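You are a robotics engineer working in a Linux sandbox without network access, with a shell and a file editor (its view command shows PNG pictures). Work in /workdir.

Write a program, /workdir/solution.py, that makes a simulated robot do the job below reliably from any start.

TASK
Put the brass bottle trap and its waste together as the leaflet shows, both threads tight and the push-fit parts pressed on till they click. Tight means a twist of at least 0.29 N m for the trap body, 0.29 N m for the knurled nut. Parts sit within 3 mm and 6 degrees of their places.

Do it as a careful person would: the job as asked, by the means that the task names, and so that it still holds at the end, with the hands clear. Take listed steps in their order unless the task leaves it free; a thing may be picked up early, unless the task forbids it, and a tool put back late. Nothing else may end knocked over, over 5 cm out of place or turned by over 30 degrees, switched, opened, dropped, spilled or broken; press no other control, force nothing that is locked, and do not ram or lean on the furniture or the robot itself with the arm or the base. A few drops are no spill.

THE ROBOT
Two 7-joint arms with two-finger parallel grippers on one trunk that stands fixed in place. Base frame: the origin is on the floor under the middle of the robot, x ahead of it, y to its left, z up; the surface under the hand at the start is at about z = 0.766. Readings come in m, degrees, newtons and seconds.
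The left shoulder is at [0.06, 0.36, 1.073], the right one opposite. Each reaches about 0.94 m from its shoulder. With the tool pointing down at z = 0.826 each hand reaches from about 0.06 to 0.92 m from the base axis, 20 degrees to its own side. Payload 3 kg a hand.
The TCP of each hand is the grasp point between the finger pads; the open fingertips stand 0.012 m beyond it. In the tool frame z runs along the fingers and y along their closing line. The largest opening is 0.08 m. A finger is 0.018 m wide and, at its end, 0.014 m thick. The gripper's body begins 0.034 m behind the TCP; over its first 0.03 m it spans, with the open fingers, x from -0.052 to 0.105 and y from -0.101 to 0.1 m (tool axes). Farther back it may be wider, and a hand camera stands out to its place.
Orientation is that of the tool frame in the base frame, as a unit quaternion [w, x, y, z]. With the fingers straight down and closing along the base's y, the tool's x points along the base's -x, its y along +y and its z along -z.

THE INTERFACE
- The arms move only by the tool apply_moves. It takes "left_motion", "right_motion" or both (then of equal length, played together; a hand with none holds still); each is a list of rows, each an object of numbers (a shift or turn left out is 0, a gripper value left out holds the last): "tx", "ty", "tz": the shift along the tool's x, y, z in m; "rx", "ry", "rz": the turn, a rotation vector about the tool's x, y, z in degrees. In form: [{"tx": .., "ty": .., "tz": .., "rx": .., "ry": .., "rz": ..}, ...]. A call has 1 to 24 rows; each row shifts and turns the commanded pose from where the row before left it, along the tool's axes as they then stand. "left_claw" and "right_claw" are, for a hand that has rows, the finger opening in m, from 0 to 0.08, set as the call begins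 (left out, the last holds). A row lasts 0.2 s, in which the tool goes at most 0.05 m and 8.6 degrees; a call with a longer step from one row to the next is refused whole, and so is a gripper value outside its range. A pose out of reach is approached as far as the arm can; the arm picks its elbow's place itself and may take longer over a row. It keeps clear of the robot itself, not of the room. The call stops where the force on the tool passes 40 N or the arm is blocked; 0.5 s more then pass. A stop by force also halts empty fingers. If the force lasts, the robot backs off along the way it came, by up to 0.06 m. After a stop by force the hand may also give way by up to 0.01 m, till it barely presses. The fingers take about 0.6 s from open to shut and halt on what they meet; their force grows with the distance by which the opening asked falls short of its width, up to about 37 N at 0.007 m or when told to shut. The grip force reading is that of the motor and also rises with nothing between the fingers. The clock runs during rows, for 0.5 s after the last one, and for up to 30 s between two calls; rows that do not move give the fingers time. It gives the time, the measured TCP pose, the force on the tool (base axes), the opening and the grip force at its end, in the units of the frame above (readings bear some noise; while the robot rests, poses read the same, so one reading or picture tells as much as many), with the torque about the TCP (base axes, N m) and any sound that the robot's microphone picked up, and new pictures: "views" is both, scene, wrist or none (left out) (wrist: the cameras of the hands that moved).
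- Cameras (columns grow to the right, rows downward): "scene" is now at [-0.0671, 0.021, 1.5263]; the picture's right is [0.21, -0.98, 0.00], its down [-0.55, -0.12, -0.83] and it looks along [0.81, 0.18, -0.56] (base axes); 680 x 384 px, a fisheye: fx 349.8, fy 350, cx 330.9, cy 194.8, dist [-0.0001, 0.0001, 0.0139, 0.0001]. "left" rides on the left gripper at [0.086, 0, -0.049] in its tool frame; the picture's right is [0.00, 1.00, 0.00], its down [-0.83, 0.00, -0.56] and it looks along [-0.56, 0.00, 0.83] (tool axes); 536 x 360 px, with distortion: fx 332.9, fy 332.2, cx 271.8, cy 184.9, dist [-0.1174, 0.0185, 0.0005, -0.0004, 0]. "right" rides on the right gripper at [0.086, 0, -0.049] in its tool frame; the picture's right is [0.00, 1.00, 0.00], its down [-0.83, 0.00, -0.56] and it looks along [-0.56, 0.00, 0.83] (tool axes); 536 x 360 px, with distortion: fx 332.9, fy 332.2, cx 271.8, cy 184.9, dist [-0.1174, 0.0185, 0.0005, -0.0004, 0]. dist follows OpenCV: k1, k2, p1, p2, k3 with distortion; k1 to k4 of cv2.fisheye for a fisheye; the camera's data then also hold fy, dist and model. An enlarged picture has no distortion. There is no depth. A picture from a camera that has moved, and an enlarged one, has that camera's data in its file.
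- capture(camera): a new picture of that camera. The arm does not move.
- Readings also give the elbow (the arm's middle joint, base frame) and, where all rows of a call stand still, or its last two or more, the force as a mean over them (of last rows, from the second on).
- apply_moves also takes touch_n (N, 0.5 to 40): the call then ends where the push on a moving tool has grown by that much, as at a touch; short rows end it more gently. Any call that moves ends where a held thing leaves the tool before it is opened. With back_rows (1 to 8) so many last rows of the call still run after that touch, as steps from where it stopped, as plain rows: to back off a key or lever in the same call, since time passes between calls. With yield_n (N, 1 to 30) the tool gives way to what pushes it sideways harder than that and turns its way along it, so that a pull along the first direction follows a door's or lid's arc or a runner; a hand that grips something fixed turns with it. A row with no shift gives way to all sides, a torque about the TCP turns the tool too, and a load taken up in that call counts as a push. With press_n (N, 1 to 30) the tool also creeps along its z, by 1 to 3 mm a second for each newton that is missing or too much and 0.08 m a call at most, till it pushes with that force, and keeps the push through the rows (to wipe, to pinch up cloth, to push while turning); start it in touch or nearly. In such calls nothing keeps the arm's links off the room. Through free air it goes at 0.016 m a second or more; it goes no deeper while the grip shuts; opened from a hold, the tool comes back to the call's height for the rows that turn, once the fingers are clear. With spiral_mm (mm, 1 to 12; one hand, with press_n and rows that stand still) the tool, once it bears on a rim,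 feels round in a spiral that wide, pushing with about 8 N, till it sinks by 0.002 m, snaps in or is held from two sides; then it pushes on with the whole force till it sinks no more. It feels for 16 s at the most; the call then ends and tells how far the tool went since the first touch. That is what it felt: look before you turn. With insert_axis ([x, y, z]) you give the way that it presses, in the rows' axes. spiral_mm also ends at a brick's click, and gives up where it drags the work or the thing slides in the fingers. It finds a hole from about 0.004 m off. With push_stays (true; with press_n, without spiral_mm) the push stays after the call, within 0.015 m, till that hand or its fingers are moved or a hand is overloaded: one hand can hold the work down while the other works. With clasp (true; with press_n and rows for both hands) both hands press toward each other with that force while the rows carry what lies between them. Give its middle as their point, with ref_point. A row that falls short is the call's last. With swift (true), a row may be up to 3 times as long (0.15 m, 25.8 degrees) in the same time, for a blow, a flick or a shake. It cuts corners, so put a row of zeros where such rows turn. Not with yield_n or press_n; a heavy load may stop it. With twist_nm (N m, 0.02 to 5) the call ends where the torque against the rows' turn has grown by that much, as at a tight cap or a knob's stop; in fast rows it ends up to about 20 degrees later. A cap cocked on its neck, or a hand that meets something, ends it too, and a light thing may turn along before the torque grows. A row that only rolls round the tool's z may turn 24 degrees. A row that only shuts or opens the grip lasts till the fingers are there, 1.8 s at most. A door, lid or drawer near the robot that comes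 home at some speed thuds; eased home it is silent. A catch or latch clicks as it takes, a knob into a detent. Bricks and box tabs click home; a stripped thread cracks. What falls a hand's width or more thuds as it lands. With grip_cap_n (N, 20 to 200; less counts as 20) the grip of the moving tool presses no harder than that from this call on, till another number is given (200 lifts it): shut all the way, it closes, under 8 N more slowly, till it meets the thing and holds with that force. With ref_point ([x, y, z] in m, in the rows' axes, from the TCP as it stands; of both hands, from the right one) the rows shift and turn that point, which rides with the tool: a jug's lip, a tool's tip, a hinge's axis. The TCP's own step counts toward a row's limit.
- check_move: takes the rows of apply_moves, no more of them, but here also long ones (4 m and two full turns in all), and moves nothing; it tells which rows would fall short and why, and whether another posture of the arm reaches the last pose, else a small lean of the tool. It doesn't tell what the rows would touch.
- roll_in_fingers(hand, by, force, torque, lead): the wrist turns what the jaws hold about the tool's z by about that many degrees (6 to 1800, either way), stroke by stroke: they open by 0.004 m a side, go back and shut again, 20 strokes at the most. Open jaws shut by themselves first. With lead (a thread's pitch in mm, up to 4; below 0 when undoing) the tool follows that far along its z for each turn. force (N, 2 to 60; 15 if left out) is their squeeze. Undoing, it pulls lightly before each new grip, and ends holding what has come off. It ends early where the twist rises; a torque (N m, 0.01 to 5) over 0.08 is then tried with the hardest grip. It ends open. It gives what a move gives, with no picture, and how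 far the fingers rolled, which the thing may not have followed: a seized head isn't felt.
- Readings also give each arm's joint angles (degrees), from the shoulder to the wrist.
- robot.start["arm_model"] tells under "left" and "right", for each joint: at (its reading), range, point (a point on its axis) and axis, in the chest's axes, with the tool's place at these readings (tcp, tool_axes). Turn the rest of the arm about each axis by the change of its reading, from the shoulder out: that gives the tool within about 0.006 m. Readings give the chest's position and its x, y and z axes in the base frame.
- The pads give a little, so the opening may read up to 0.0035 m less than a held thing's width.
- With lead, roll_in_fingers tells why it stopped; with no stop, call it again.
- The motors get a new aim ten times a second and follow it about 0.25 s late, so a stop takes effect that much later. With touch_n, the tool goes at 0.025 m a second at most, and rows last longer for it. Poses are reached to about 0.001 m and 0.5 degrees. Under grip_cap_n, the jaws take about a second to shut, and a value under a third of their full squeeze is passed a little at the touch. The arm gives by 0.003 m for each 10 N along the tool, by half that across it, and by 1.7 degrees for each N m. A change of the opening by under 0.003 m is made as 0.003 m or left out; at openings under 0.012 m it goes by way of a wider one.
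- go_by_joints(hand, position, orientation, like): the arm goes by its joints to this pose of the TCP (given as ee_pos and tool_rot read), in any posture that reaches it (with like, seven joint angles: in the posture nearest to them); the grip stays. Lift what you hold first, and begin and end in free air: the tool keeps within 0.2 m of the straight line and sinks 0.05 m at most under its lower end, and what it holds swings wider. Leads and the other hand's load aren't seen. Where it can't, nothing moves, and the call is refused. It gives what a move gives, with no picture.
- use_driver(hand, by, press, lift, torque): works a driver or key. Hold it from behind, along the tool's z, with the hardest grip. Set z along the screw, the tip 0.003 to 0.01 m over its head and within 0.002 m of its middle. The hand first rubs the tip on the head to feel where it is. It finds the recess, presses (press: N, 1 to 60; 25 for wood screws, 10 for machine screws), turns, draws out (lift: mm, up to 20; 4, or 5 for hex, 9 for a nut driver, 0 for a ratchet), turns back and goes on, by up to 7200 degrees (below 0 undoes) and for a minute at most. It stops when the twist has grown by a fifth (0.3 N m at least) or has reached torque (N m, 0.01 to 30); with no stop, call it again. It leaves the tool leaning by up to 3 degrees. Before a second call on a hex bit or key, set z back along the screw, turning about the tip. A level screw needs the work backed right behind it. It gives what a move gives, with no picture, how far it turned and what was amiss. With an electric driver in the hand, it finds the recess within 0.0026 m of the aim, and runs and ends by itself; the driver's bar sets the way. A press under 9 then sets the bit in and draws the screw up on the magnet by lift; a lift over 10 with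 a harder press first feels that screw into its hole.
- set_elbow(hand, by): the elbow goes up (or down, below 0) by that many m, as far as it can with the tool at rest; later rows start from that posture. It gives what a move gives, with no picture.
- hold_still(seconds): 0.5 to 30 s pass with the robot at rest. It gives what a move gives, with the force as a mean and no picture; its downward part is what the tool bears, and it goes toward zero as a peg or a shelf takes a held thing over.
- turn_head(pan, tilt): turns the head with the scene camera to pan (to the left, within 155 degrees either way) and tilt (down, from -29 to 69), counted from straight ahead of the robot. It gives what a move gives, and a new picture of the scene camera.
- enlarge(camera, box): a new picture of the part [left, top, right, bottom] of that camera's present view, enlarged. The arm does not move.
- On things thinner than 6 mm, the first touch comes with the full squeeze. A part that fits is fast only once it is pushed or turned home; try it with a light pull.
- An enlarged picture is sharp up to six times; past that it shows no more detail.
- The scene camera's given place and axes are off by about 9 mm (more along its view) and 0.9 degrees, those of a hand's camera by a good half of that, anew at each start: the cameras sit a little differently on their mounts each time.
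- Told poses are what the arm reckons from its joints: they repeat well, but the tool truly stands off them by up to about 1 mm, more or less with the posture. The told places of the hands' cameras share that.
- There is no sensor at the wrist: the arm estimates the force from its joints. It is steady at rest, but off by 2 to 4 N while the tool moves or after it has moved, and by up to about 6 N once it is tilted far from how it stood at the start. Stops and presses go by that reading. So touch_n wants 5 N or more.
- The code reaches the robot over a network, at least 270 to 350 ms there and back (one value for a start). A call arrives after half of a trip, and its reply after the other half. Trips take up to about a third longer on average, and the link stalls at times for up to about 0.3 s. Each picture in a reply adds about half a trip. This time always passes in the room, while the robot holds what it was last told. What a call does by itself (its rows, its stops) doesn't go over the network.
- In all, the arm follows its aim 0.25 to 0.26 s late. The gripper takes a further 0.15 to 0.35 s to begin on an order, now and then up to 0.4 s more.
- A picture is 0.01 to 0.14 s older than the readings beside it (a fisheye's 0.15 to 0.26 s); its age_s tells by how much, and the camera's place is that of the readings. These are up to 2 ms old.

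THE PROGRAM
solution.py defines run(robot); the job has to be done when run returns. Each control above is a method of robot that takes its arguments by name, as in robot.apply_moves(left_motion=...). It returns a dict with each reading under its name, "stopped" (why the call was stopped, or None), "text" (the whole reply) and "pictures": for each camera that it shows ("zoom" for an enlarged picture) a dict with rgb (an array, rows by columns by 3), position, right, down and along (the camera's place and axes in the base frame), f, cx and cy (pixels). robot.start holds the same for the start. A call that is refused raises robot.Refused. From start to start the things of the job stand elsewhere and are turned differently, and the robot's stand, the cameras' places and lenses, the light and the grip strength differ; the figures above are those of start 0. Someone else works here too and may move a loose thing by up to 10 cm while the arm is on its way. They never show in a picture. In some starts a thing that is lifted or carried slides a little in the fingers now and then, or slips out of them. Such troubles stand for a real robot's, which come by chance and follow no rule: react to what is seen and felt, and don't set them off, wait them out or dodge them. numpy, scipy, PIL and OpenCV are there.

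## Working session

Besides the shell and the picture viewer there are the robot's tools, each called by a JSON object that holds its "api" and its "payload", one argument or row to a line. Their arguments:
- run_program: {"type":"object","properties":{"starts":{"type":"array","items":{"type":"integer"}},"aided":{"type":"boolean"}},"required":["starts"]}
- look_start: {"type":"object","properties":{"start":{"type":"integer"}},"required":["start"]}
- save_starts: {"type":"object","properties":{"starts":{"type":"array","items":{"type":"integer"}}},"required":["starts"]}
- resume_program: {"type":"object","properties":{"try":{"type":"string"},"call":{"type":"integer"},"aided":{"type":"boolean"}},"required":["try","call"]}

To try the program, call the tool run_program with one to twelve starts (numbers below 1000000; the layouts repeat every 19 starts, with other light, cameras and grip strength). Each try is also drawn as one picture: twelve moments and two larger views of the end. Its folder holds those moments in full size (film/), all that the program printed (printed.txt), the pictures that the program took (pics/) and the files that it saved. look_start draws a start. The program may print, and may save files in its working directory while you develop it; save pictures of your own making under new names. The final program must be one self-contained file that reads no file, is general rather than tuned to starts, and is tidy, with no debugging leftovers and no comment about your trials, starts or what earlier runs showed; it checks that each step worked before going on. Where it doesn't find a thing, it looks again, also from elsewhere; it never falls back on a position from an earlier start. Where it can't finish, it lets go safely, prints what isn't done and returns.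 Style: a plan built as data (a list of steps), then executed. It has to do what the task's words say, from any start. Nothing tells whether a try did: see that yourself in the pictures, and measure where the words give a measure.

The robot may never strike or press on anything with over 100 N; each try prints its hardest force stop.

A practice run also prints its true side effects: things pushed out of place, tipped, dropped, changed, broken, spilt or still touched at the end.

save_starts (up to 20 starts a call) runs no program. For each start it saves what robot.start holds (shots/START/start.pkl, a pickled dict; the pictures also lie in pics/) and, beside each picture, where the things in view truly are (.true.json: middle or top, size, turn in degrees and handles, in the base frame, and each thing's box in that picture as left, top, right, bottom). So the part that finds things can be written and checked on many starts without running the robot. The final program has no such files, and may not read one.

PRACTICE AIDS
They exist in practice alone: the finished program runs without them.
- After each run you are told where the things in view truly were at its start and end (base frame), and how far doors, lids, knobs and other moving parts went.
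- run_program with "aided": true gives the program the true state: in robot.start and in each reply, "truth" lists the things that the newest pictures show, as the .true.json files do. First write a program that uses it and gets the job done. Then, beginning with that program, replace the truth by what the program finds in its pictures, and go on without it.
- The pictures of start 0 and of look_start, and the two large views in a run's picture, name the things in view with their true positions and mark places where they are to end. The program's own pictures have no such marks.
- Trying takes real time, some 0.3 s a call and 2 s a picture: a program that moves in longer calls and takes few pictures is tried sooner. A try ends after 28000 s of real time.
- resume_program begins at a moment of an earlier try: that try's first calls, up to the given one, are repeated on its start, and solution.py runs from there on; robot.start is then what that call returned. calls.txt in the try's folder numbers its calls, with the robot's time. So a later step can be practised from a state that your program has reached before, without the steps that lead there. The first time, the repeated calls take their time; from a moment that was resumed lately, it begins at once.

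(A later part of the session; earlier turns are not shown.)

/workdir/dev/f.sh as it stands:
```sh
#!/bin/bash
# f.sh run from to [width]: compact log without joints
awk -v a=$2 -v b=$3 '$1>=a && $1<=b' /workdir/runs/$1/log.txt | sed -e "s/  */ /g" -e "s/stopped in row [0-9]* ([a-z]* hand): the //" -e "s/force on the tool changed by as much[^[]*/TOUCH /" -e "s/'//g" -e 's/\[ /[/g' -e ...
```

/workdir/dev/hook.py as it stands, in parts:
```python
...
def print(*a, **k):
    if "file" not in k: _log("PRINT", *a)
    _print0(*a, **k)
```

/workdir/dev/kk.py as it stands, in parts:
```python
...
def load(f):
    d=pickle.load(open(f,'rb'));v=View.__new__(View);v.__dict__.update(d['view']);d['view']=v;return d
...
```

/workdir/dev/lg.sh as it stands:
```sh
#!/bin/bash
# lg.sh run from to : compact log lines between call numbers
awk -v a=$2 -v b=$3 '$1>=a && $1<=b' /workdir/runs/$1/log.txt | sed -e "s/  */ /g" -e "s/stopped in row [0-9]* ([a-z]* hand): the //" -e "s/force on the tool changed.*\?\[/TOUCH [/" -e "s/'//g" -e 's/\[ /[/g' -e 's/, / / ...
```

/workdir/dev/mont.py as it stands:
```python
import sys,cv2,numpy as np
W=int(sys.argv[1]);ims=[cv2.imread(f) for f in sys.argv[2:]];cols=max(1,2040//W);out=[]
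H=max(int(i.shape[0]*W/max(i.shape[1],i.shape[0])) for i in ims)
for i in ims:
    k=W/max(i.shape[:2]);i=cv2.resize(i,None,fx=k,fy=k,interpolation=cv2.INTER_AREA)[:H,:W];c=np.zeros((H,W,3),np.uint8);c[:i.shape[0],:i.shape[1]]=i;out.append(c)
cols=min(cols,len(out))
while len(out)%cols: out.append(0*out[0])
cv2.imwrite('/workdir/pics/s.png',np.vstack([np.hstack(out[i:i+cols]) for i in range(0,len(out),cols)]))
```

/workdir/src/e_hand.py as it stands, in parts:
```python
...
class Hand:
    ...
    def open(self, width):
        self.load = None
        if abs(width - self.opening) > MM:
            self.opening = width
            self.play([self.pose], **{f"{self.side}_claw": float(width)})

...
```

```bash
cd /workdir; dev/f.sh 018_start12 109 197 230
```

```text
109 290 LOCATE bottle 0.52 kit [685.65 124.65 775.1 ] moved [0.76 -0.61] fine [-0.13 -0.06] TRUE [0.684 0.125 0.816] yaw -90.0 tilt 0 z [0.775 0.858]
109 290 INSPECT trap body 0.59 0.59 0.55 0.59 mid [686.22 124.91 878.28] lean 0.0 head -86.8 foot 845.3 height 70.2 TRUE [0.685 0.109 0.879] yaw -87.0 tilt 0 z [0.846 0.912]
109 290 ===== 6 put the inlet tube on the trap body cpu 213 real 1026
110 308 l 1 [684.8 125.2 991.1] y23.5 l0.1 F [2.0 0.4 -0.5] w51.2  
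111 314 go_by l 0 [805.9 257.1 991.4] y155.0 l44.9 F [3.2 0.1 -1.3] w51.2  
112 316 l 2 [806.1 256.5 931.9] y155.0 l45.0 F [3.0 2.5 1.5] w51.2  
113 317 l 1 {_claw: 0.0454} [806. 256.5 931.5] y155.1 l44.9 F [3.4 2.4 2.0] w45.1  
114 317 EXAMINE inlet tube 0.59 0.76 mid [866.68 231.36 819.01] lean 6.3 head 0.1 foot 764.3 TRUE [0.858 0.235 0.83] yaw -90.0 tilt 0 z [0.775 0.885]
115 320 l 2 [835.9 245.5 887.3] y154.8 l51.3 F [2.5 1.2 -0.1] w45.1  
116 320 EXAMINE inlet tube 0.49 0.76 0.76 0.78 mid [859.34 233.82 830.1 ] lean 0.0 head 0.0 foot 775.1 TRUE [0.858 0.235 0.83] yaw -90.0 tilt 0 z [0.775 0.885]
117 322 l 2 [805.5 259.8 913.4] y155.0 l51.4 F [4.3 1.4 1.8] w45.1  
118 335 go_by l 0 [807.4 257.9 931.7] y154.9 l44.9 F [2.6 1.5 -0.3] w45.1  
119 335 EXAMINE inlet tube 0.59 0.82 mid [865.7 230.85 822.78] lean 6.0 head 0.1 foot 768.1 TRUE [0.858 0.235 0.83] yaw -90.0 tilt 0 z [0.775 0.885]
120 337 l 2 [834.9 245.5 891.2] y154.8 l50.8 F [2.0 3.3 1.8] w45.1  
121 337 EXAMINE inlet tube 0.60 0.78 mid [860.11 233.51 824.52] lean 0.3 head 0.0 foot 769.5 TRUE [0.858 0.235 0.83] yaw -90.0 tilt 0 z [0.775 0.885]
122 340 l 2 [805.5 260.7 917.1] y155.0 l50.8 F [3.3 0.9 0.1] w45.1  
123 354 go_by l 0 [809.1 257.9 926.1] y154.9 l45.0 F [2.1 1.5 -0.9] w45.1  
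124 354 EXAMINE inlet tube 0.57 0.74 mid [864.67 230.52 820.4 ] lean 5.5 head 0.1 foot 765.6 TRUE [0.858 0.235 0.83] yaw -90.0 tilt 0 z [0.775 0.885]
125 357 l 2 [835.4 246.7 889.5] y154.8 l50.3 F [2.2 1.5 1.2] w45.1  
126 357 EXAMINE inlet tube 0.53 0.75 0.75 0.77 mid [859.29 233.72 830.1 ] lean 0.0 head 0.0 foot 775.1 TRUE [0.858 0.235 0.83] yaw -90.0 tilt 0 z [0.775 0.885]
127 359 l 2 [806.2 261.1 916.1] y154.8 l50.3 F [3.9 0.4 1.3] w45.1  
128 372 go_by l 0 [808.1 256.9 931.4] y154.7 l44.9 F [2.1 1.3 -0.6] w45.1  
129 372 EXAMINE inlet tube 0.58 0.81 mid [865.31 230.72 818.83] lean 5.8 head 0.1 foot 764.1 TRUE [0.858 0.235 0.83] yaw -90.0 tilt 0 z [0.775 0.885]
130 375 l 2 [835.7 246.2 887.2] y154.8 l50.5 F [2.9 2.4 1.0] w45.1  
131 375 EXAMINE inlet tube 0.48 0.75 0.75 0.77 mid [859.36 233.97 830.1 ] lean 0.0 head 0.0 foot 775.1 TRUE [0.858 0.235 0.83] yaw -90.0 tilt 0 z [0.775 0.885]
132 378 l 2 [805.9 261.1 914.2] y154.9 l50.5 F [4.4 2.0 -0.3] w45.1  
133 390 go_by l 0 [808. 258.3 931.5] y154.8 l45.2 F [3.7 2.9 0.2] w45.1  
134 390 EXAMINE inlet tube 0.59 0.80 mid [865.59 230.8 820.39] lean 5.8 head 0.1 foot 765.7 TRUE [0.858 0.235 0.83] yaw -90.0 tilt 0 z [0.775 0.885]
135 392 l 2 [835.1 245.9 889.4] y154.6 l50.8 F [3.4 2.1 1.7] w45.1  
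136 392 EXAMINE inlet tube 0.53 0.76 0.76 0.78 mid [859.5 233.67 830.1 ] lean 0.0 head 0.0 foot 775.1 TRUE [0.858 0.235 0.83] yaw -90.0 tilt 0 z [0.775 0.885]
137 395 l 2 [805.8 260.6 915.4] y154.7 l50.8 F [2.4 1.1 0.8] w45.1  
138 408 go_by l 0 [808.2 257.5 932. ] y155.3 l45.0 F [2.3 1.3 1.8] w45.1  
139 408 EXAMINE inlet tube 0.60 0.79 mid [865.88 230.23 819.15] lean 6.3 head 0.2 foot 764.5 TRUE [0.858 0.235 0.83] yaw -90.0 tilt 0 z [0.775 0.885]
140 410 l 2 [835.5 246.3 887.7] y154.9 l51.2 F [3.5 2.1 3.6] w45.1  
141 410 EXAMINE inlet tube 0.49 0.74 0.74 0.77 mid [859.59 233.83 830.1 ] lean 0.0 head 0.0 foot 775.1 TRUE [0.858 0.235 0.83] yaw -90.0 tilt 0 z [0.775 0.885]
142 413 l 2 [806.4 260.5 913.8] y155.0 l51.3 F [4.0 1.5 0.6] w45.1  
142 413 PRINT Trying to put the inlet tube on the trap body: no hand gets at it
143 424 go_by l 0 [808.7 257.7 931.5] y155.1 l45.1 F [2.0 0.9 -0.7] w45.1  
144 424 EXAMINE inlet tube 0.58 0.72 mid [864.48 230.11 819.13] lean 5.6 head 0.1 foot 764.4 TRUE [0.858 0.235 0.83] yaw -90.0 tilt 0 z [0.775 0.885]
145 427 l 2 [835.1 246.4 888.2] y154.9 l50.1 F [2.0 2.7 1.8] w45.1  
146 427 EXAMINE inlet tube 0.48 0.76 0.76 0.78 mid [859.34 234.03 830.1 ] lean 0.0 head 0.0 foot 775.1 TRUE [0.858 0.235 0.83] yaw -90.0 tilt 0 z [0.775 0.885]
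147 429 l 2 [805.7 260.9 914.6] y155.0 l50.1 F [2.6 1.2 0.7] w45.1  
148 442 go_by l 0 [807.8 259.1 931.5] y155.1 l45.0 F [2.6 0.6 1.1] w45.1  
149 442 EXAMINE inlet tube 0.59 0.81 mid [865.06 229.88 822.69] lean 6.1 head 0.2 foot 768.0 TRUE [0.858 0.235 0.83] yaw -90.0 tilt 0 z [0.775 0.885]
150 444 l 2 [835.5 245.4 890.9] y154.9 l50.7 F [0.9 1.1 1.8] w45.1  
151 444 EXAMINE inlet tube 0.61 0.79 mid [859.55 233.75 824.62] lean 0.4 head 0.1 foot 769.6 TRUE [0.858 0.235 0.83] yaw -90.0 tilt 0 z [0.775 0.885]
152 446 l 2 [805.7 260.9 917.3] y155.1 l50.8 F [4.0 0.4 0.3] w45.1  
153 459 go_by l 0 [809.1 258.5 926.5] y155.3 l44.7 F [2.7 2.5 -1.7] w45.1  
154 459 EXAMINE inlet tube 0.58 0.80 mid [864.62 230.42 819.83] lean 5.6 head 0.1 foot 765.1 TRUE [0.858 0.235 0.83] yaw -90.0 tilt 0 z [0.775 0.885]
155 462 l 2 [835.4 247.2 889.8] y154.9 l50.3 F [2.5 1.6 0.2] w45.1  
156 462 EXAMINE inlet tube 0.52 0.75 0.75 0.77 mid [859.57 234.09 830.1 ] lean 0.0 head 0.0 foot 775.1 TRUE [0.858 0.235 0.83] yaw -90.0 tilt 0 z [0.775 0.885]
157 465 l 2 [805.9 261.2 915.8] y155.0 l50.3 F [3.7 0.1 0.2] w45.1  
158 477 go_by l 0 [808.4 257.9 931.5] y155.0 l44.9 F [2.0 1.5 0.8] w45.1  
159 477 EXAMINE inlet tube 0.60 0.69 mid [864.55 230.4 820.28] lean 5.5 head 0.1 foot 765.5 TRUE [0.858 0.235 0.83] yaw -90.0 tilt 0 z [0.775 0.885]
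160 480 l 2 [835.5 245.6 889.4] y154.7 l50.2 F [0.9 1.6 1.4] w45.1  
161 480 EXAMINE inlet tube 0.55 0.75 0.75 0.77 mid [859.13 233.53 830.1 ] lean 0.0 head 0.0 foot 775.1 TRUE [0.858 0.235 0.83] yaw -90.0 tilt 0 z [0.775 0.885]
162 482 l 2 [806.5 261.1 916. ] y155.0 l50.1 F [2.8 2.1 1.2] w45.1  
163 494 go_by l 0 [807.7 257.8 931.3] y155.1 l45.1 F [2.3 0.4 0.3] w45.1  
164 494 EXAMINE inlet tube 0.60 0.67 mid [864.99 228.43 820.2 ] lean 7.2 head 0.3 foot 765.6 TRUE [0.858 0.235 0.83] yaw -90.0 tilt 0 z [0.775 0.885]
165 497 l 2 [835.6 247.2 887.9] y154.8 l51.5 F [2.5 1.7 0.1] w45.1  
166 497 EXAMINE inlet tube 0.53 0.69 0.69 0.81 mid [859.78 231.49 823.76] lean 1.8 head -0.0 foot 768.8 TRUE [0.858 0.235 0.83] yaw -90.0 tilt 0 z [0.775 0.885]
167 500 l 2 [806. 262. 913.8] y154.8 l51.6 F [3.9 0.8 0.8] w45.1  
168 514 go_by l 0 [809.4 259. 925.1] y155.0 l45.6 F [3.1 1.9 -0.2] w45.1  
169 514 EXAMINE inlet tube 0.59 0.71 mid [866.75 231.03 823.17] lean 7.2 head -0.0 foot 768.6 TRUE [0.858 0.235 0.83] yaw -90.0 tilt 0 z [0.775 0.885]
170 517 l 2 [834.6 246.7 891.6] y154.7 l52.1 F [3.0 1.8 0.2] w45.1  
171 517 EXAMINE inlet tube 0.63 0.78 mid [869.83 232.86 824.26] lean 11.0 head -0.4 foot 770.3 TRUE [0.858 0.235 0.83] yaw -90.0 tilt 0 z [0.775 0.885]
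172 519 l 1 [833.3 245.8 890.2] y154.9 l55.0 F [1.8 1.3 0.5] w45.1  
173 522 l 10 {touch_n: 7} [861.4 233.6 868.2] y154.9 l55.0 F [1.2 1.6 1.1] w45.1  
174 523 l 1 {cap: 200 _claw: 0.0} [861.3 232.3 869.2] y154.9 l55.1 F [1.7 -0.8 2.2] w31.7  
175 525 l 3 [861.3 233.6 898.2] y154.9 l55.0 F [3.9 1.5 -1.9] w31.4  
176 529 l 7 [862.1 233.9 1157.6] y154.9 l54.9 F [3.3 1.1 -1.7] w31.4  
177 534 go_by l 0 [680.2 110.6 1158.4] y-114.9 l44.9 F [3.1 1.4 0.7] w31.4  
178 535 l 3 [679.4 110.6 1047.6] y-115.0 l45.0 F [3.0 1.0 0.8] w31.4  
179 535 LOCATE trap body 0.64 kit [685.61 123.66 775.1 ] moved [-0.04 -1. ] fine [0.04 0.06] TRUE [0.685 0.109 0.879] yaw -87.0 tilt 0 z [0.846 0.912]
180 540 go_by l 0 [678.7 112.2 1040.2] y-124.0 l55.1 F [3.1 -0.1 3.2] w31.4  
181 540 LOCATE trap body 0.61 kit [684.78 123.87 775.1 ] moved [-0.84 0.21] fine [-0.05 -0.02] TRUE [0.685 0.109 0.879] yaw -87.0 tilt 0 z [0.846 0.912]
181 540 LINEUP inlet tube 0.45 0.38 0.71 0.71 0.72 0.74 in-hand change [-4.47 -10.71 5.59] foot [-10. -18.91 4.73] [-8.58 5.79 0.08] mid [678.41 108.22 1001.5 ] lean 0.5 head 81.1 foot 946.5 TRUE [0.676 0.109 1.001] yaw -10.0 tilt
182 542 l 3 [684.2 127.9 1008.3] y-124.0 l55.6 F [3.4 0.5 2.6] w31.4  
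183 548 l 24 {touch_n: 8} [685.3 128.5 962.7] y-123.9 l55.6 F [4.0 2.3 3.6] w31.4  
184 549 l 2 {touch_n: 8} [685.6 128.5 962.4] y-124.0 l55.5 F [2.5 3.1 10.8] w31.4  
185 552 l 1 {_claw: 0.0404} [685.5 128.5 962.4] y-123.9 l55.5 F [3.5 2.2 5.1] w40.3  
186 553 l 3 [656.8 87.7 992.6] y-124.0 l55.5 F [2.7 1.2 3.9] w40.3  
187 553 LOCATE trap body 0.59 kit [685.03 124.92 775.1 ] moved [0.26 1.05] fine [-0.12 0.12] TRUE [0.685 0.109 0.879] yaw -87.0 tilt 0 z [0.846 0.912]
187 553 INSPECT inlet tube 0.64 0.70 0.70 0.25 mid [686.18 127.03 915.58] lean 0.0 head 81.0 foot 860.6 height 85.5 TRUE [0.684 0.125 0.923] yaw -10.0 tilt 0 z [0.868 0.978]
188 560 l 2 [656.9 88. 1052.2] y-123.9 l55.4 F [3.9 1.4 2.5] w40.3  
189 563 go_by l 0 [685.1 124.9 1052.6] y-89.6 l0.1 F [0.8 -1.1 -1.4] w40.3  
190 564 l 1 [685.3 125. 1036.1] y-89.7 l0.1 F [1.2 -0.5 1.4] w40.3  
191 565 l 1 {_claw: 0.018} [685.4 125. 1036. ] y-89.7 l0.1 F [1.3 -0.6 1.1] w18.2  
192 565 LOCATE trap body 0.58 kit [684.57 125.13 775.1 ] moved [-0.46 0.21] fine [-0.43 -0.09] TRUE [0.685 0.109 0.879] yaw -87.0 tilt 0 z [0.846 0.912]
193 568 l 3 [685.3 125.4 995.7] y-89.6 l0.1 F [0.8 -0.3 1.7] w18.2  
194 572 l 20 {touch_n: 12} [685.3 125.2 990.4] y-89.7 l0.2 F [0.1 -0.5 1.1] w18.2  force on the tool changed by as muc 
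195 573 l 1 [684.4 125.7 996.4] y-89.7 l0.1 F [0.7 -0.8 -0.7] w18.2  
196 574 l 2 [684. 125.6 1055.3] y-89.7 l0.1 F [-0.2 -0.6 -0.3] w18.2  
196 574 PRESSED inlet tube True
197 574 LOCATE trap body 0.59 kit [685.01 125.48 775.1 ] moved [0.44 0.35] fine [-0.08 0.07] TRUE [0.685 0.109 0.879] yaw -87.0 tilt 0 z [0.846 0.912]
197 574 INSPECT inlet tube 0.63 0.67 0.71 0.37 mid [685.32 124.44 917.07] lean 3.9 head 80.9 foot 862.2 height 87.1 TRUE [0.684 0.125 0.923] yaw -10.0 tilt 0 z [0.868 0.978]
197 574 ===== 7 put the blue washer on the inlet tube cpu 384 real 1574
```

```bash
cd /workdir; ls runs/018_start1 | head -100 | tr '\n' ' '; python3 dev/mont.py 760 runs/018_start1/v0198_examine.jpg runs/018_start1/v0201_examine.jpg runs/018_start12/v0114_examine.jpg runs/018_start12/v0116_examine.jpg
```

```text
calls.txt film film.png k0030_survey.pkl k0031_survey.pkl k0032_survey.pkl k0033_survey.pkl k0036_examine.pkl k0038_examine.pkl k0046_lineup.pkl k0051_inspect.pkl k0054_examine.pkl k0056_examine.pkl k0064_lineup.pkl k0070_inspect.pkl k0130_inspect.pkl k0135_examine.pkl k0137_examine.pkl k0140_examine.pkl k0142_examine.pkl k0150_lineup.pkl k0156_inspect.pkl k0166_inspect.pkl k0170_examine.pkl k0172_examine.pkl k0179_lineup.pkl k0184_inspect.pkl k0194_inspect.pkl k0198_examine.pkl k0201_examine.pkl k0203_examine.pkl k0211_lineup.pkl k0216_inspect.pkl k0299_inspect.pkl k0304_examine.pkl k0306_examine.pkl k0313_lineup.pkl k0319_inspect.pkl k0327_inspect.pkl k0331_examine.pkl k0333_examine.pkl k0341_lineup.pkl k0346_inspect.pkl k0347_inspect.pkl k0350_survey.pkl k0351_survey.pkl k0352_survey.pkl k0353_survey.pkl k0355_survey.pkl k0358_survey.pkl k0360_survey.pkl k0362_survey.pkl k0365_survey.pkl k0367_inspect.pkl k0368_inspect.pkl k0369_inspect.pkl k0372_survey.pkl k0373_survey.pkl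 k0374_survey.pkl k0375_survey.pkl k0377_survey.pkl k0380_survey.pkl k0382_survey.pkl k0384_survey.pkl k0387_survey.pkl k0389_inspect.pkl k0390_inspect.pkl log.txt pics printed.txt solution.py start.pkl step01.pkl step02.pkl step03.pkl step04.pkl step05.pkl step06.pkl step07.pkl step08.pkl step09.pkl step10.pkl step11.pkl step15.pkl v0030_survey.jpg v0031_survey.jpg v0032_survey.jpg v0033_survey.jpg v0036_examine.jpg v0038_examine.jpg v0046_lineup.jpg v0051_inspect.jpg v0054_examine.jpg v0056_examine.jpg v0064_lineup.jpg v0070_inspect.jpg v0130_inspect.jpg v0135_examine.jpg v0137_examine.jpg v0140_examine.jpg 
```

View /workdir/pics/s.png

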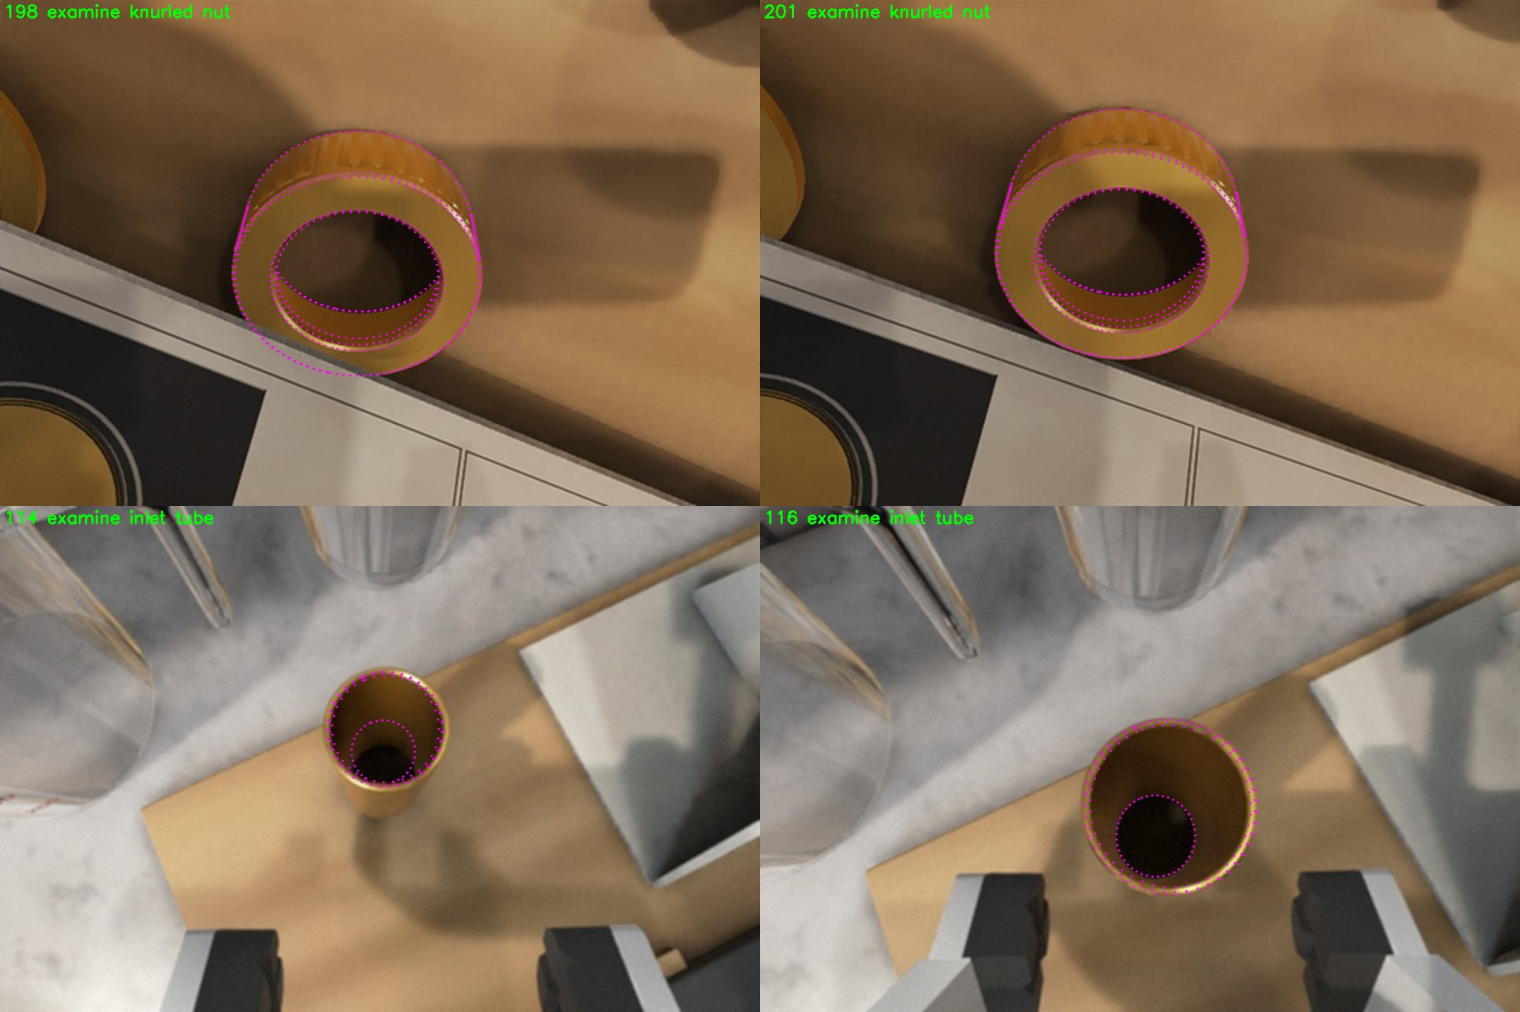

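```bash
cd /workdir; cat dev/kk.py; python3 - <<'E'
import pickle,glob
for r in ("018_start1","018_start12","018_start0","018_start2","018_start3","018_start9"):
    last=None
    for f in sorted(glob.glob(f"runs/{r}/k*.pkl")):
        d=pickle.load(open(f,"rb"))
        for t in d["truth"] or []:
            if "leaflet" in t["name"]:
                s=(t["centre"],t.get("yaw"),t.get("tilt"),t.get("foot_top_z"),t.get("size"))
                if s!=last: print(r,f[-22:],t["name"],s); last=s
E
```

```text
"""load kept views with the current source"""
import sys,pickle,glob,numpy as np,cv2,types
src=''.join(open(f).read() for f in sorted(glob.glob('/workdir/src/[a-i]_*.py')))
S=types.ModuleType('S');sys.modules['S']=S;exec(compile(src,'S','exec'),S.__dict__)
globals().update({k:v for k,v in S.__dict__.items() if not k.startswith('__')})
np.set_printoptions(precision=2,suppress=True,linewidth=200)
PARTS={p.name:p for p in [BOTTLE]+LOOSE_PARTS}
NAMES={"bottle":"trap bottle","flange":"waste flange","dome":"waste dome"}
def load(f):
    d=pickle.load(open(f,'rb'));v=View.__new__(View);v.__dict__.update(d['view']);d['view']=v;return d
def truth(d,part):
    for t in d['truth'] or []:
        if t['name']==NAMES.get(part.name,part.name): return t
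def draw(view,items,k=3,crop=None):
    im=cv2.resize(view.rgb,None,fx=k,fy=k,interpolation=cv2.INTER_CUBIC);us=[]
    for (part,T,bl),c in zip(items,[(255,0,255),(0,255,0),(0,255,255)]*3):
        u=view.project(outline(view,part,T,bl,4)[0]);us.append(u)
        for p in u: cv2.circle(im,(int((k*p[0]+(k-1)/2)*8),int((k*p[1]+(k-1)/2)*8)),8,c,-1,cv2.LINE_AA,shift=3)
    if crop is not None:
        lo=np.maximum(us[0].min(0)*k-crop,0).astype(int);hi=(us[0].max(0)*k+crop).astype(int);im=im[lo[1]:hi[1],lo[0]:hi[0]]
    return im
def show(ims,W=1000):
    for i,im in enumerate(ims): cv2.imwrite('/tmp/_m%d.png'%i,im[...,::-1])
    import subprocess;subprocess.run(['python3','/workdir/dev/mont.py',str(W)]+['/tmp/_m%d.png'%i for i in range(len(ims))])
018_start1 tart1/k0046_lineup.pkl bottle trap leaflet ([0.735, -0.085, 0.923], -90.0, 0, [0.775, 1.071], [0.42, 0.115, 0.296])
018_start1 art1/k0130_inspect.pkl bottle trap leaflet ([0.734, -0.085, 0.923], -90.0, 0, [0.775, 1.071], [0.42, 0.115, 0.296])
018_start1 art1/k0135_examine.pkl bottle trap leaflet ([0.727, -0.057, 0.931], -101.0, 11, [0.775, 1.087], [0.42, 0.115, 0.296])
018_start1 tart1/k0150_lineup.pkl bottle trap leaflet ([0.732, -0.063, 0.931], -104.0, 9, [0.774, 1.089], [0.42, 0.115, 0.296])
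018_start1 art1/k0201_examine.pkl bottle trap leaflet ([0.729, -0.062, 0.93], -102.0, 6, [0.773, 1.088], [0.42, 0.115, 0.296])
018_start1 art1/k0203_examine.pkl bottle trap leaflet ([0.726, -0.068, 0.923], -97.0, 0, [0.775, 1.071], [0.42, 0.115, 0.296])
018_start1 art1/k0299_inspect.pkl bottle trap leaflet ([0.725, -0.068, 0.923], -97.0, 0, [0.775, 1.071], [0.42, 0.115, 0.296])
018_start12 art12/k0046_lineup.pkl bottle trap leaflet ([0.835, -0.035, 0.923], -90.0, 0, [0.775, 1.071], [0.42, 0.115, 0.296])
018_start12 art12/k0181_lineup.pkl bottle trap leaflet ([0.829, -0.057, 0.923], -89.0, 0, [0.775, 1.071], [0.42, 0.115, 0.296])
018_start12 rt12/k0321_inspect.pkl bottle trap leaflet ([0.831, -0.057, 0.923], -89.0, 0, [0.775, 1.071], [0.42, 0.115, 0.296])
018_start0 tart0/k0046_lineup.pkl bottle trap leaflet ([0.735, -0.035, 0.923], -90.0, 0, [0.775, 1.071], [0.42, 0.115, 0.296])
018_start0 tart0/k0152_lineup.pkl bottle trap leaflet ([0.738, -0.029, 0.923], -92.0, 0, [0.775, 1.071], [0.42, 0.115, 0.296])
018_start2 tart2/k0046_lineup.pkl bottle trap leaflet ([0.735, -0.035, 0.923], -90.0, 0, [0.775, 1.071], [0.42, 0.115, 0.296])
018_start2 art2/k0146_inspect.pkl bottle trap leaflet ([0.735, -0.034, 0.923], -90.0, 0, [0.775, 1.071], [0.42, 0.115, 0.296])
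018_start2 art2/k0214_examine.pkl bottle trap leaflet ([0.735, -0.035, 0.923], -90.0, 0, [0.775, 1.071], [0.42, 0.115, 0.296])
018_start3 tart3/k0046_lineup.pkl bottle trap leaflet ([0.735, -0.185, 0.923], -90.0, 0, [0.775, 1.071], [0.42, 0.115, 0.296])
018_start3 tart3/k0139_lineup.pkl bottle trap leaflet ([0.746, -0.178, 0.923], -88.0, 0, [0.775, 1.071], [0.42, 0.115, 0.296])
018_start9 tart9/k0046_lineup.pkl bottle trap leaflet ([0.835, -0.085, 0.923], -90.0, 0, [0.775, 1.071], [0.42, 0.115, 0.296])
018_start9 tart9/k0160_lineup.pkl bottle trap leaflet ([0.839, -0.09, 0.923], -91.0, 0, [0.775, 1.071], [0.42, 0.115, 0.296])
018_start9 art9/k0399_examine.pkl bottle trap leaflet ([0.84, -0.09, 0.923], -91.0, 0, [0.775, 1.071], [0.42, 0.115, 0.296])
018_start9 art9/k0408_examine.pkl bottle trap leaflet ([0.839, -0.09, 0.923], -91.0, 0, [0.775, 1.071], [0.42, 0.115, 0.296])
```

View /workdir/runs/018_start1/film.png

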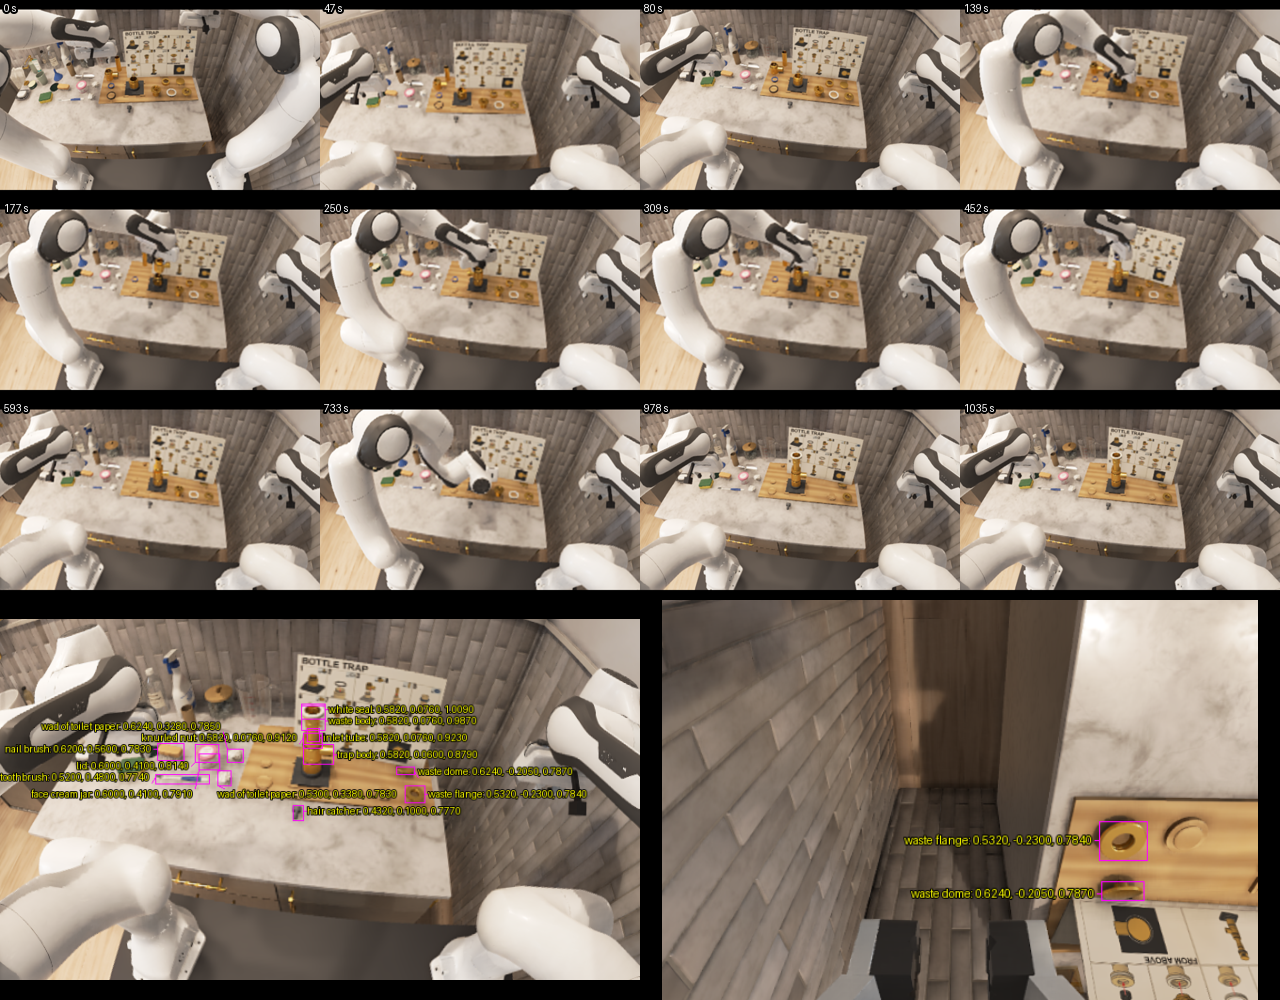

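```bash
cd /workdir; dev/lg.sh 018_start1 129 150 250; echo; dev/lg.sh 018_start0 137 152 250; echo;  dev/lg.sh 018_start3 108 139 250; cat runs/018_start1/printed.txt | tail -20; grep -n "leant\|heard" runs/018_start1/log.txt | cut -c1-250
```

```text
 129 314 apply l 3 [582.3 75.9 963. ] y-22.3 l0.0 F [-0.4 -0.5 -2.1] M [-0.08 0.13 -0.14] w51.3 q [13 16 17 116 -6 50 10] 
 130 314 LOCATE bottle 0.59 kit [581.17 75.47 774.9 ] moved [-0.84 0.27] fine [-0.45 0.29] TRUE [0.583 0.075 0.816] yaw -90.0 tilt 0 z [0.775 0.858]
 130 314 INSPECT trap body 0.63 0.62 0.63 0.60 mid [582.7 74.72 877.22] lean 0.0 head -88.8 foot 844.2 height 69.3 TRUE [0.583 0.06 0.879] yaw -87.0 tilt 0 z [0.846 0.912]
 130 314 ===== 6 put the inlet tube on the trap body cpu 198 real 1079
 131 330 apply l 1 [582.2 75.9 991.1] y-22.3 l0.0 F [0.0 -0.7 -2.2] M [-0.03 0.07 0.1] w51.3 q [12 13 17 114 -5 53 10] 
 132 333 go_by l 0 [710. 207.3 991. ] y155.1 l44.9 F [-2.6 -0.7 -0.3] M [0.29 -0.21 0.09] w51.3 q [12 18 8 117 81 2 93] 
 133 335 apply l 2 [710.2 206.7 931.7] y154.9 l45.0 F [-1.9 0.3 0.4] M [0.2 -0.16 0.03] w51.3 q [11 26 9 110 109 2 64] 
 134 336 apply l 1 {_claw: 0.0454} [710. 207.8 931.6] y154.9 l44.9 F [-1.6 0.0 0.7] M [0.41 -0.11 0.02] w45.2 q [11 26 9 110 109 2 64] 
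 135 336 EXAMINE inlet tube 0.63 0.70 mid [761.45 182.79 821.37] lean 3.8 head 0.0 foot 766.5 TRUE [0.758 0.185 0.83] yaw -90.0 tilt 0 z [0.775 0.885]
 136 338 apply l 2 [733.1 196. 890.9] y155.1 l48.8 F [-3.5 0.1 0.5] M [0.35 -0.04 0.0] w45.2 q [18 33 -1 103 130 7 46] 
 137 338 EXAMINE inlet tube 0.54 0.76 0.76 0.76 mid [756.75 184.7 829.9 ] lean 0.0 head 0.0 foot 774.9 TRUE [0.758 0.185 0.83] yaw -90.0 tilt 0 z [0.775 0.885]
 138 341 apply l 2 [703.4 209.2 918.3] y155.0 l48.8 F [-2.3 -0.4 -0.1] M [0.36 -0.02 0.0] w45.2 q [18 26 -1 110 130 8 45] 
 139 353 go_by l 0 [705.4 208.3 931. ] y155.0 l45.0 F [-2.9 -0.2 -0.6] M [0.17 -0.19 0.05] w45.2 q [13 25 6 111 111 2 63] 
 140 353 EXAMINE inlet tube 0.67 0.68 mid [756.25 184.91 829.9 ] lean 0.0 head 0.0 foot 774.9 TRUE [0.758 0.185 0.83] yaw -90.0 tilt 0 z [0.775 0.885]
 141 356 apply l 2 [732.7 196. 900.7] y154.9 l45.0 F [-2.8 0.2 -0.3] M [0.18 0.01 0.07] w45.2 q [15 32 5 104 112 2 62] 
 142 356 EXAMINE inlet tube 0.74 0.73 mid [755.76 184.83 829.9 ] lean 0.0 head 0.0 foot 774.9 TRUE [0.758 0.185 0.83] yaw -90.0 tilt 0 z [0.775 0.885]
 143 358 apply l 1 [732.5 195.7 900.5] y154.9 l45.0 F [-2.4 -0.2 -1.3] M [0.36 -0.13 -0.02] w45.2 q [15 32 5 104 112 2 62] 
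 144 360 apply l 9 {touch_n: 7} [755.8 184.9 874.8] y155.0 l45.0 F [-2.4 -1.5 1.5] M [0.38 0.1 0.34] w45.2 q [15 39 5 97 111 2 63] 
 145 362 apply l 1 {grip_cap_n: 200 _claw: 0.0} [755.9 185. 874.8] y155.0 l45.0 F [-2.4 -1.4 1.4] M [0.41 0.09 0.25] w31.5 q [15 39 5 97 111 2 63] 
 146 363 apply l 3 [755.7 185.2 904.8] y155.0 l45.0 F [-2.8 0.0 -1.7] M [0.26 -0.08 -0.01] w31.5 q [13 36 8 100 100 0 72] 
 147 367 apply l 4 [675. 184.8 1004.3] y155.0 l45.0 F [-3.0 -0.6 -2.4] M [0.29 -0.27 0.13] w31.4 q [13 14 11 122 85 -1 92] 
 148 372 go_by l 0 [497.3 60.4 1046.6] y-104.8 l45.1 F [-0.9 -2.6 -2.4] M [0.21 -0.32 -0.1] w31.4 q [18 14 33 108 -42 92 -42] 
 149 374 apply l 3 [577.2 60.4 1046.8] y-104.8 l45.2 F [-1.9 -1.4 -2.7] M [0.21 -0.26 -0.08] w31.4 q [18 25 29 94 -48 94 -47] 
 150 374 LOCATE trap body 0.66 kit [581.41 75.65 774.9 ] moved [0.24 0.18] fine [-0.25 0.22] TRUE [0.583 0.06 0.879] yaw -87.0 tilt 0 z [0.846 0.912]
 150 374 LINEUP inlet tube 0.64 0.44 0.55 in-hand change [-1.17 2.15 -0. ] foot [-1.54 1.48 0. ] [-0.7 0.39 0.17] mid [575.99 62.71 1001.8 ] lean 0.7 head 100.3 foot 946.8 TRUE [0.578 0.062 1.002] yaw 10.0 tilt 0 z [0.947 1.057]

 137 378 LOCATE bottle 0.60 kit [584.02 126.09 774.9 ] moved [-0.15 0.15] fine [-0.41 -0.25] TRUE [0.583 0.125 0.816] yaw -90.0 tilt 0 z [0.775 0.858]
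 137 378 INSPECT trap body 0.66 0.64 0.68 0.64 mid [585.83 126.01 877.61] lean 0.0 head -89.3 foot 844.6 height 69.7 TRUE [0.584 0.11 0.879] yaw -88.0 tilt 0 z [0.846 0.912]
 137 378 ===== 6 put the inlet tube on the trap body cpu 337 real 1313
 138 394 apply l 1 [583.9 125.9 992. ] y1.0 l0.0 F [1.2 -1.0 1.0] M [-0.05 0.18 0.08] w51.2 q [17 10 7 119 -2 52 26] 
 139 397 go_by l 0 [706.6 262.6 991.1] y155.1 l45.0 F [1.0 -2.7 2.7] M [0.34 0.11 0.16] w51.2 q [3 16 12 120 83 6 87] 
 140 398 apply l 2 [706.9 261.9 931.8] y155.0 l45.2 F [0.6 0.5 2.1] M [0.09 0.18 0.0] w51.2 q [2 23 12 114 106 5 62] 
 141 399 apply l 1 {_claw: 0.0454} [706.2 262.5 931.3] y155.0 l45.0 F [0.3 0.2 3.1] M [0.15 0.23 0.0] w45.1 q [2 23 13 114 105 5 63] 
 142 399 EXAMINE inlet tube 0.66 0.60 mid [758.65 236.79 829.9 ] lean 0.0 head 0.0 foot 774.9 TRUE [0.758 0.235 0.83] yaw -90.0 tilt 0 z [0.775 0.885]
 143 402 apply l 2 [735.7 247.8 900.2] y155.0 l45.0 F [0.3 -0.8 1.5] M [0.21 0.08 0.06] w45.1 q [4 31 12 106 107 4 61] 
 144 402 EXAMINE inlet tube 0.69 0.74 mid [759.16 235.71 829.9 ] lean 0.0 head 0.0 foot 774.9 TRUE [0.758 0.235 0.83] yaw -90.0 tilt 0 z [0.775 0.885]
 145 404 apply l 1 [735.7 246.8 900.1] y155.0 l45.0 F [1.5 -0.5 0.7] M [0.14 0.13 0.03] w45.1 q [4 31 12 106 107 4 61] 
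 146 407 apply l 10 {touch_n: 7} [758.7 236. 874.8] y155.0 l45.0 F [-0.1 -1.0 2.2] M [0.19 0.03 0.13] w45.1 q [5 38 11 100 107 3 61] 
 147 409 apply l 1 {grip_cap_n: 200 _claw: 0.0} [759.2 236.5 875. ] y155.0 l45.0 F [-0.1 -1.8 2.1] M [0.27 -0.04 0.14] w31.5 q [5 38 11 100 106 3 61] 
 148 410 apply l 3 [758.9 235.6 904.9] y155.0 l45.1 F [3.1 -2.0 -0.3] M [0.26 0.19 0.01] w31.5 q [4 34 13 103 97 2 71] 
 149 414 apply l 4 [679. 235.6 1004.4] y155.0 l45.1 F [0.6 -0.3 1.1] M [0.3 0.15 -0.13] w31.5 q [4 12 14 124 85 3 88] 
 150 419 go_by l 0 [502.7 110.1 1046.7] y-94.8 l44.7 F [-0.4 3.4 -0.7] M [-0.29 0.3 0.02] w31.5 q [15 12 30 110 -38 93 -39] 
 151 421 apply l 3 [582.2 110. 1046.6] y-95.1 l45.2 F [-0.1 2.1 -0.8] M [-0.25 0.36 -0.05] w31.5 q [16 23 27 96 -44 96 -44] 
 152 421 LOCATE trap body 0.71 kit [584.96 125.93 774.9 ] moved [0.94 -0.17] fine [0.04 0.26] TRUE [0.584 0.11 0.879] yaw -88.0 tilt 0 z [0.846 0.912]
 152 421 LINEUP inlet tube 0.67 0.38 0.67 in-hand change [1.53 -0.39 -0. ] foot [1.83 -1.29 0. ] [-0.94 -0.32 -0.39] mid [583.67 109.79 1001.6 ] lean 0.8 head 109.5 foot 946.6 TRUE [0.582 0.109 1.002] yaw 20.0 tilt 0 z [0.947 1.057]

 108 283 LOCATE bottle 0.58 kit [583.81 -23.53 775.3 ] moved [-0.62 0.71] fine [-0.1 0.13] TRUE [0.583 -0.024 0.816] yaw -90.0 tilt 0 z [0.775 0.858]
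 108 283 INSPECT trap body 0.65 0.61 0.64 0.63 mid [585.05 -24.01 878.73] lean 0.0 head -89.5 foot 845.7 height 70.4 TRUE [0.584 -0.04 0.879] yaw -88.0 tilt 0 z [0.846 0.912]
 108 283 ===== 6 put the inlet tube on the trap body cpu 201 real 975
 109 302 go_by l 0 [329.5 430.4 1080. ] y0.2 l0.2 F [1.0 -0.9 0.6] M [0.29 0.08 0.05] w51.1 q [-3 -53 -10 161 -9 72 -6] 
 110 306 go_by r 0 [705. 109. 991.9] y155.1 l44.9 F [-1.1 3.0 -3.9] M [-0.37 -0.32 -0.1] w79.9 q [46 44 -5 74 -48 55 -86] 
 111 307 apply r 2 [704.9 109.1 932.8] y155.0 l44.9 F [-0.7 3.3 -2.7] M [-0.39 -0.3 -0.22] w79.9 q [47 48 -6 74 -50 51 -81] 
 112 309 apply r 1 {_claw: 0.0454} [704.4 109.1 931.8] y155.1 l44.8 F [-0.4 3.3 -2.5] M [-0.35 -0.29 -0.19] w45.1 q [47 48 -6 74 -50 51 -81] 
 113 309 EXAMINE inlet tube 0.65 0.80 mid [760.95 83.97 821.12] lean 3.3 head 0.0 foot 766.2 TRUE [0.758 0.085 0.83] yaw -90.0 tilt 0 z [0.775 0.885]
 114 311 apply r 2 [733.5 96.2 890.3] y154.9 l47.9 F [-2.2 1.9 -4.1] M [-0.13 -0.5 0.14] w45.1 q [46 55 -8 69 -53 48 -78] 
 115 311 EXAMINE inlet tube 0.48 0.76 0.76 0.74 mid [756.56 85.87 830.3 ] lean 0.0 head 0.0 foot 775.3 TRUE [0.758 0.085 0.83] yaw -90.0 tilt 0 z [0.775 0.885]
 116 314 apply r 2 [703.9 109.5 919.2] y155.0 l48.4 F [0.1 3.3 -3.7] M [-0.22 -0.22 -0.03] w45.1 q [49 50 -8 75 -54 50 -76] 
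 117 327 go_by r 0 [705.6 109.6 931.3] y154.9 l45.1 F [-1.5 2.9 -2.9] M [-0.32 -0.4 -0.17] w45.1 q [47 49 -6 73 -50 51 -81] 
 118 327 EXAMINE inlet tube 0.64 0.75 mid [761.22 83.38 822.85] lean 4.1 head 0.1 foot 768.0 TRUE [0.758 0.085 0.83] yaw -90.0 tilt 0 z [0.775 0.885]
 119 330 apply r 2 [733.2 96.9 892.5] y154.9 l49.1 F [-1.1 3.3 -3.0] M [-0.24 -0.43 -0.08] w45.1 q [46 55 -9 69 -54 49 -78] 
 120 330 EXAMINE inlet tube 0.53 0.76 0.76 0.73 mid [756.45 85.68 830.3 ] lean 0.0 head 0.0 foot 775.3 TRUE [0.758 0.085 0.83] yaw -90.0 tilt 0 z [0.775 0.885]
 121 332 apply r 2 [703.5 110.7 920.3] y154.9 l49.1 F [-0.8 2.9 -3.2] M [-0.3 -0.28 -0.15] w45.1 q [49 50 -8 74 -54 51 -77] 
 122 345 go_by r 0 [705.6 109.6 932.2] y155.0 l44.8 F [0.4 2.4 -3.3] M [-0.28 -0.32 -0.12] w45.1 q [46 48 -6 74 -50 51 -81] 
 123 345 EXAMINE inlet tube 0.64 0.76 mid [760.9 83.72 822.7 ] lean 3.7 head 0.1 foot 767.8 TRUE [0.758 0.085 0.83] yaw -90.0 tilt 0 z [0.775 0.885]
 124 348 apply r 2 [733.6 97.5 891.6] y155.2 l48.6 F [0.1 3.4 -3.9] M [-0.28 -0.2 -0.12] w45.1 q [46 55 -8 69 -54 48 -78] 
 125 348 EXAMINE inlet tube 0.53 0.75 0.75 0.74 mid [757.03 85.95 830.3 ] lean 0.0 head 0.0 foot 775.3 TRUE [0.758 0.085 0.83] yaw -90.0 tilt 0 z [0.775 0.885]
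 126 351 apply r 2 [703.8 110.7 920.4] y155.3 l48.7 F [-0.5 3.3 -3.7] M [-0.2 -0.4 -0.27] w45.1 q [49 50 -8 74 -54 50 -77] 
 127 365 go_by r 0 [705.6 110.2 931.3] y155.3 l45.3 F [-1.5 2.8 -3.1] M [-0.11 -0.37 -0.11] w45.1 q [47 49 -6 74 -50 51 -81] 
 128 365 EXAMINE inlet tube 0.65 0.63 mid [756.19 85.82 830.3 ] lean 0.0 head 0.0 foot 775.3 TRUE [0.758 0.085 0.83] yaw -90.0 tilt 0 z [0.775 0.885]
 129 367 apply r 2 [733.2 96.8 901.3] y155.0 l45.0 F [-0.8 2.2 -2.0] M [-0.15 -0.31 -0.11] w45.1 q [44 54 -6 69 -50 49 -82] 
 130 367 EXAMINE inlet tube 0.76 0.72 mid [756.71 85.63 830.3 ] lean 0.0 head 0.0 foot 775.3 TRUE [0.758 0.085 0.83] yaw -90.0 tilt 0 z [0.775 0.885]
 131 369 apply r 1 [733.1 96.6 901.7] y155.0 l45.0 F [-1.5 2.3 -3.0] M [-0.2 -0.43 -0.03] w45.1 q [44 54 -6 69 -50 49 -82] 
 132 372 apply r 10 {touch_n: 7} [753.4 86.5 879.2] y154.9 l45.0 F [-0.8 2.6 -3.5] M [-0.26 -0.41 0.03] w45.1 q [42 58 -6 64 -50 48 -83] force on the tool changed by as mu 
 133 374 apply r 2 {touch_n: 7} [755.9 86.2 876. ] y154.8 l45.0 F [-1.4 3.4 -2.6] M [-0.37 -0.39 -0.03] w45.1 q [42 59 -6 63 -50 48 -84] 
 134 375 apply r 1 {grip_cap_n: 200 _claw: 0.0} [756. 85.6 876. ] y154.9 l45.0 F [-1.0 1.7 -3.0] M [-0.36 -0.36 0.06] w31.4 q [42 59 -6 64 -50 48 -83] 
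 135 377 apply r 3 [756.3 85.2 904.6] y154.9 l45.0 F [-1.0 2.3 -4.4] M [-0.16 -0.2 -0.03] w31.4 q [42 56 -6 64 -49 49 -85] 
 136 381 apply r 4 [756.7 85.4 1054.8] y154.9 l44.9 F [-1.7 3.0 -4.5] M [-0.32 -0.38 0.03] w31.4 q [41 46 -3 61 -45 59 -96] 
 137 383 go_by r 0 [577.1 -9.8 1055.4] y114.3 l44.9 F [-1.3 3.0 -5.0] M [-0.42 -0.19 0.13] w31.4 q [19 28 34 91 -53 94 -51] 
 138 384 apply r 1 [577. -9.2 1047.6] y114.3 l44.9 F [-0.6 3.0 -4.5] M [-0.54 -0.19 0.09] w31.4 q [19 28 34 91 -53 93 -50] 
 139 384 LOCATE trap body 0.58 kit [582.8 -23.46 775.3 ] moved [-1.01 0.08] fine [0.34 -0.3 ] TRUE [0.584 -0.04 0.879] yaw -88.0 tilt 0 z [0.846 0.912]
 139 384 LINEUP inlet tube 0.60 0.60 0.49 in-hand change [0.3 -0.76 -0. ] foot [0.43 -0.43 0. ] [0.35 -0.14 0.28] mid [577.15 -9.91 1002.6 ] lean 0.4 head -40.4 foot 947.6 TRUE [0.578 -0.011 1.001] yaw -131.0 tilt 0 z [0.946 1.056]
Trying to put the knurled nut on the inlet tube: the right hand was stopped: stopped in row 2 (right hand): the force on the tool passed its limit at 40 N (the readings are from after the stop); the commanded pose is now the measured one
Trying to put the white seal on the waste body: it is not seen on the trap
Trying to put the white seal on the waste body: it is nowhere to be seen
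Trying to put the white seal on the waste body: it is not seen on the trap
Trying to put the white seal on the waste body: it is nowhere to be seen
Trying to put the white seal on the waste body: it is not seen on the trap
Not done: put the white seal on the waste body; put the flange on the waste body till it clicks; put the hair catcher on the flange; put the dome on the hair catcher till it clicks
366: 324   851     apply r 20 {'touch_n': 31} [ 581.6   80.4 1023.9] y90.0 l0.3 F [-1.7, -0.8, 24.3] M [-0.11, 0.38, -0.11] w23.9 q [ 18  28  27  89 -14  65 -42]  ['heard: snap']
```

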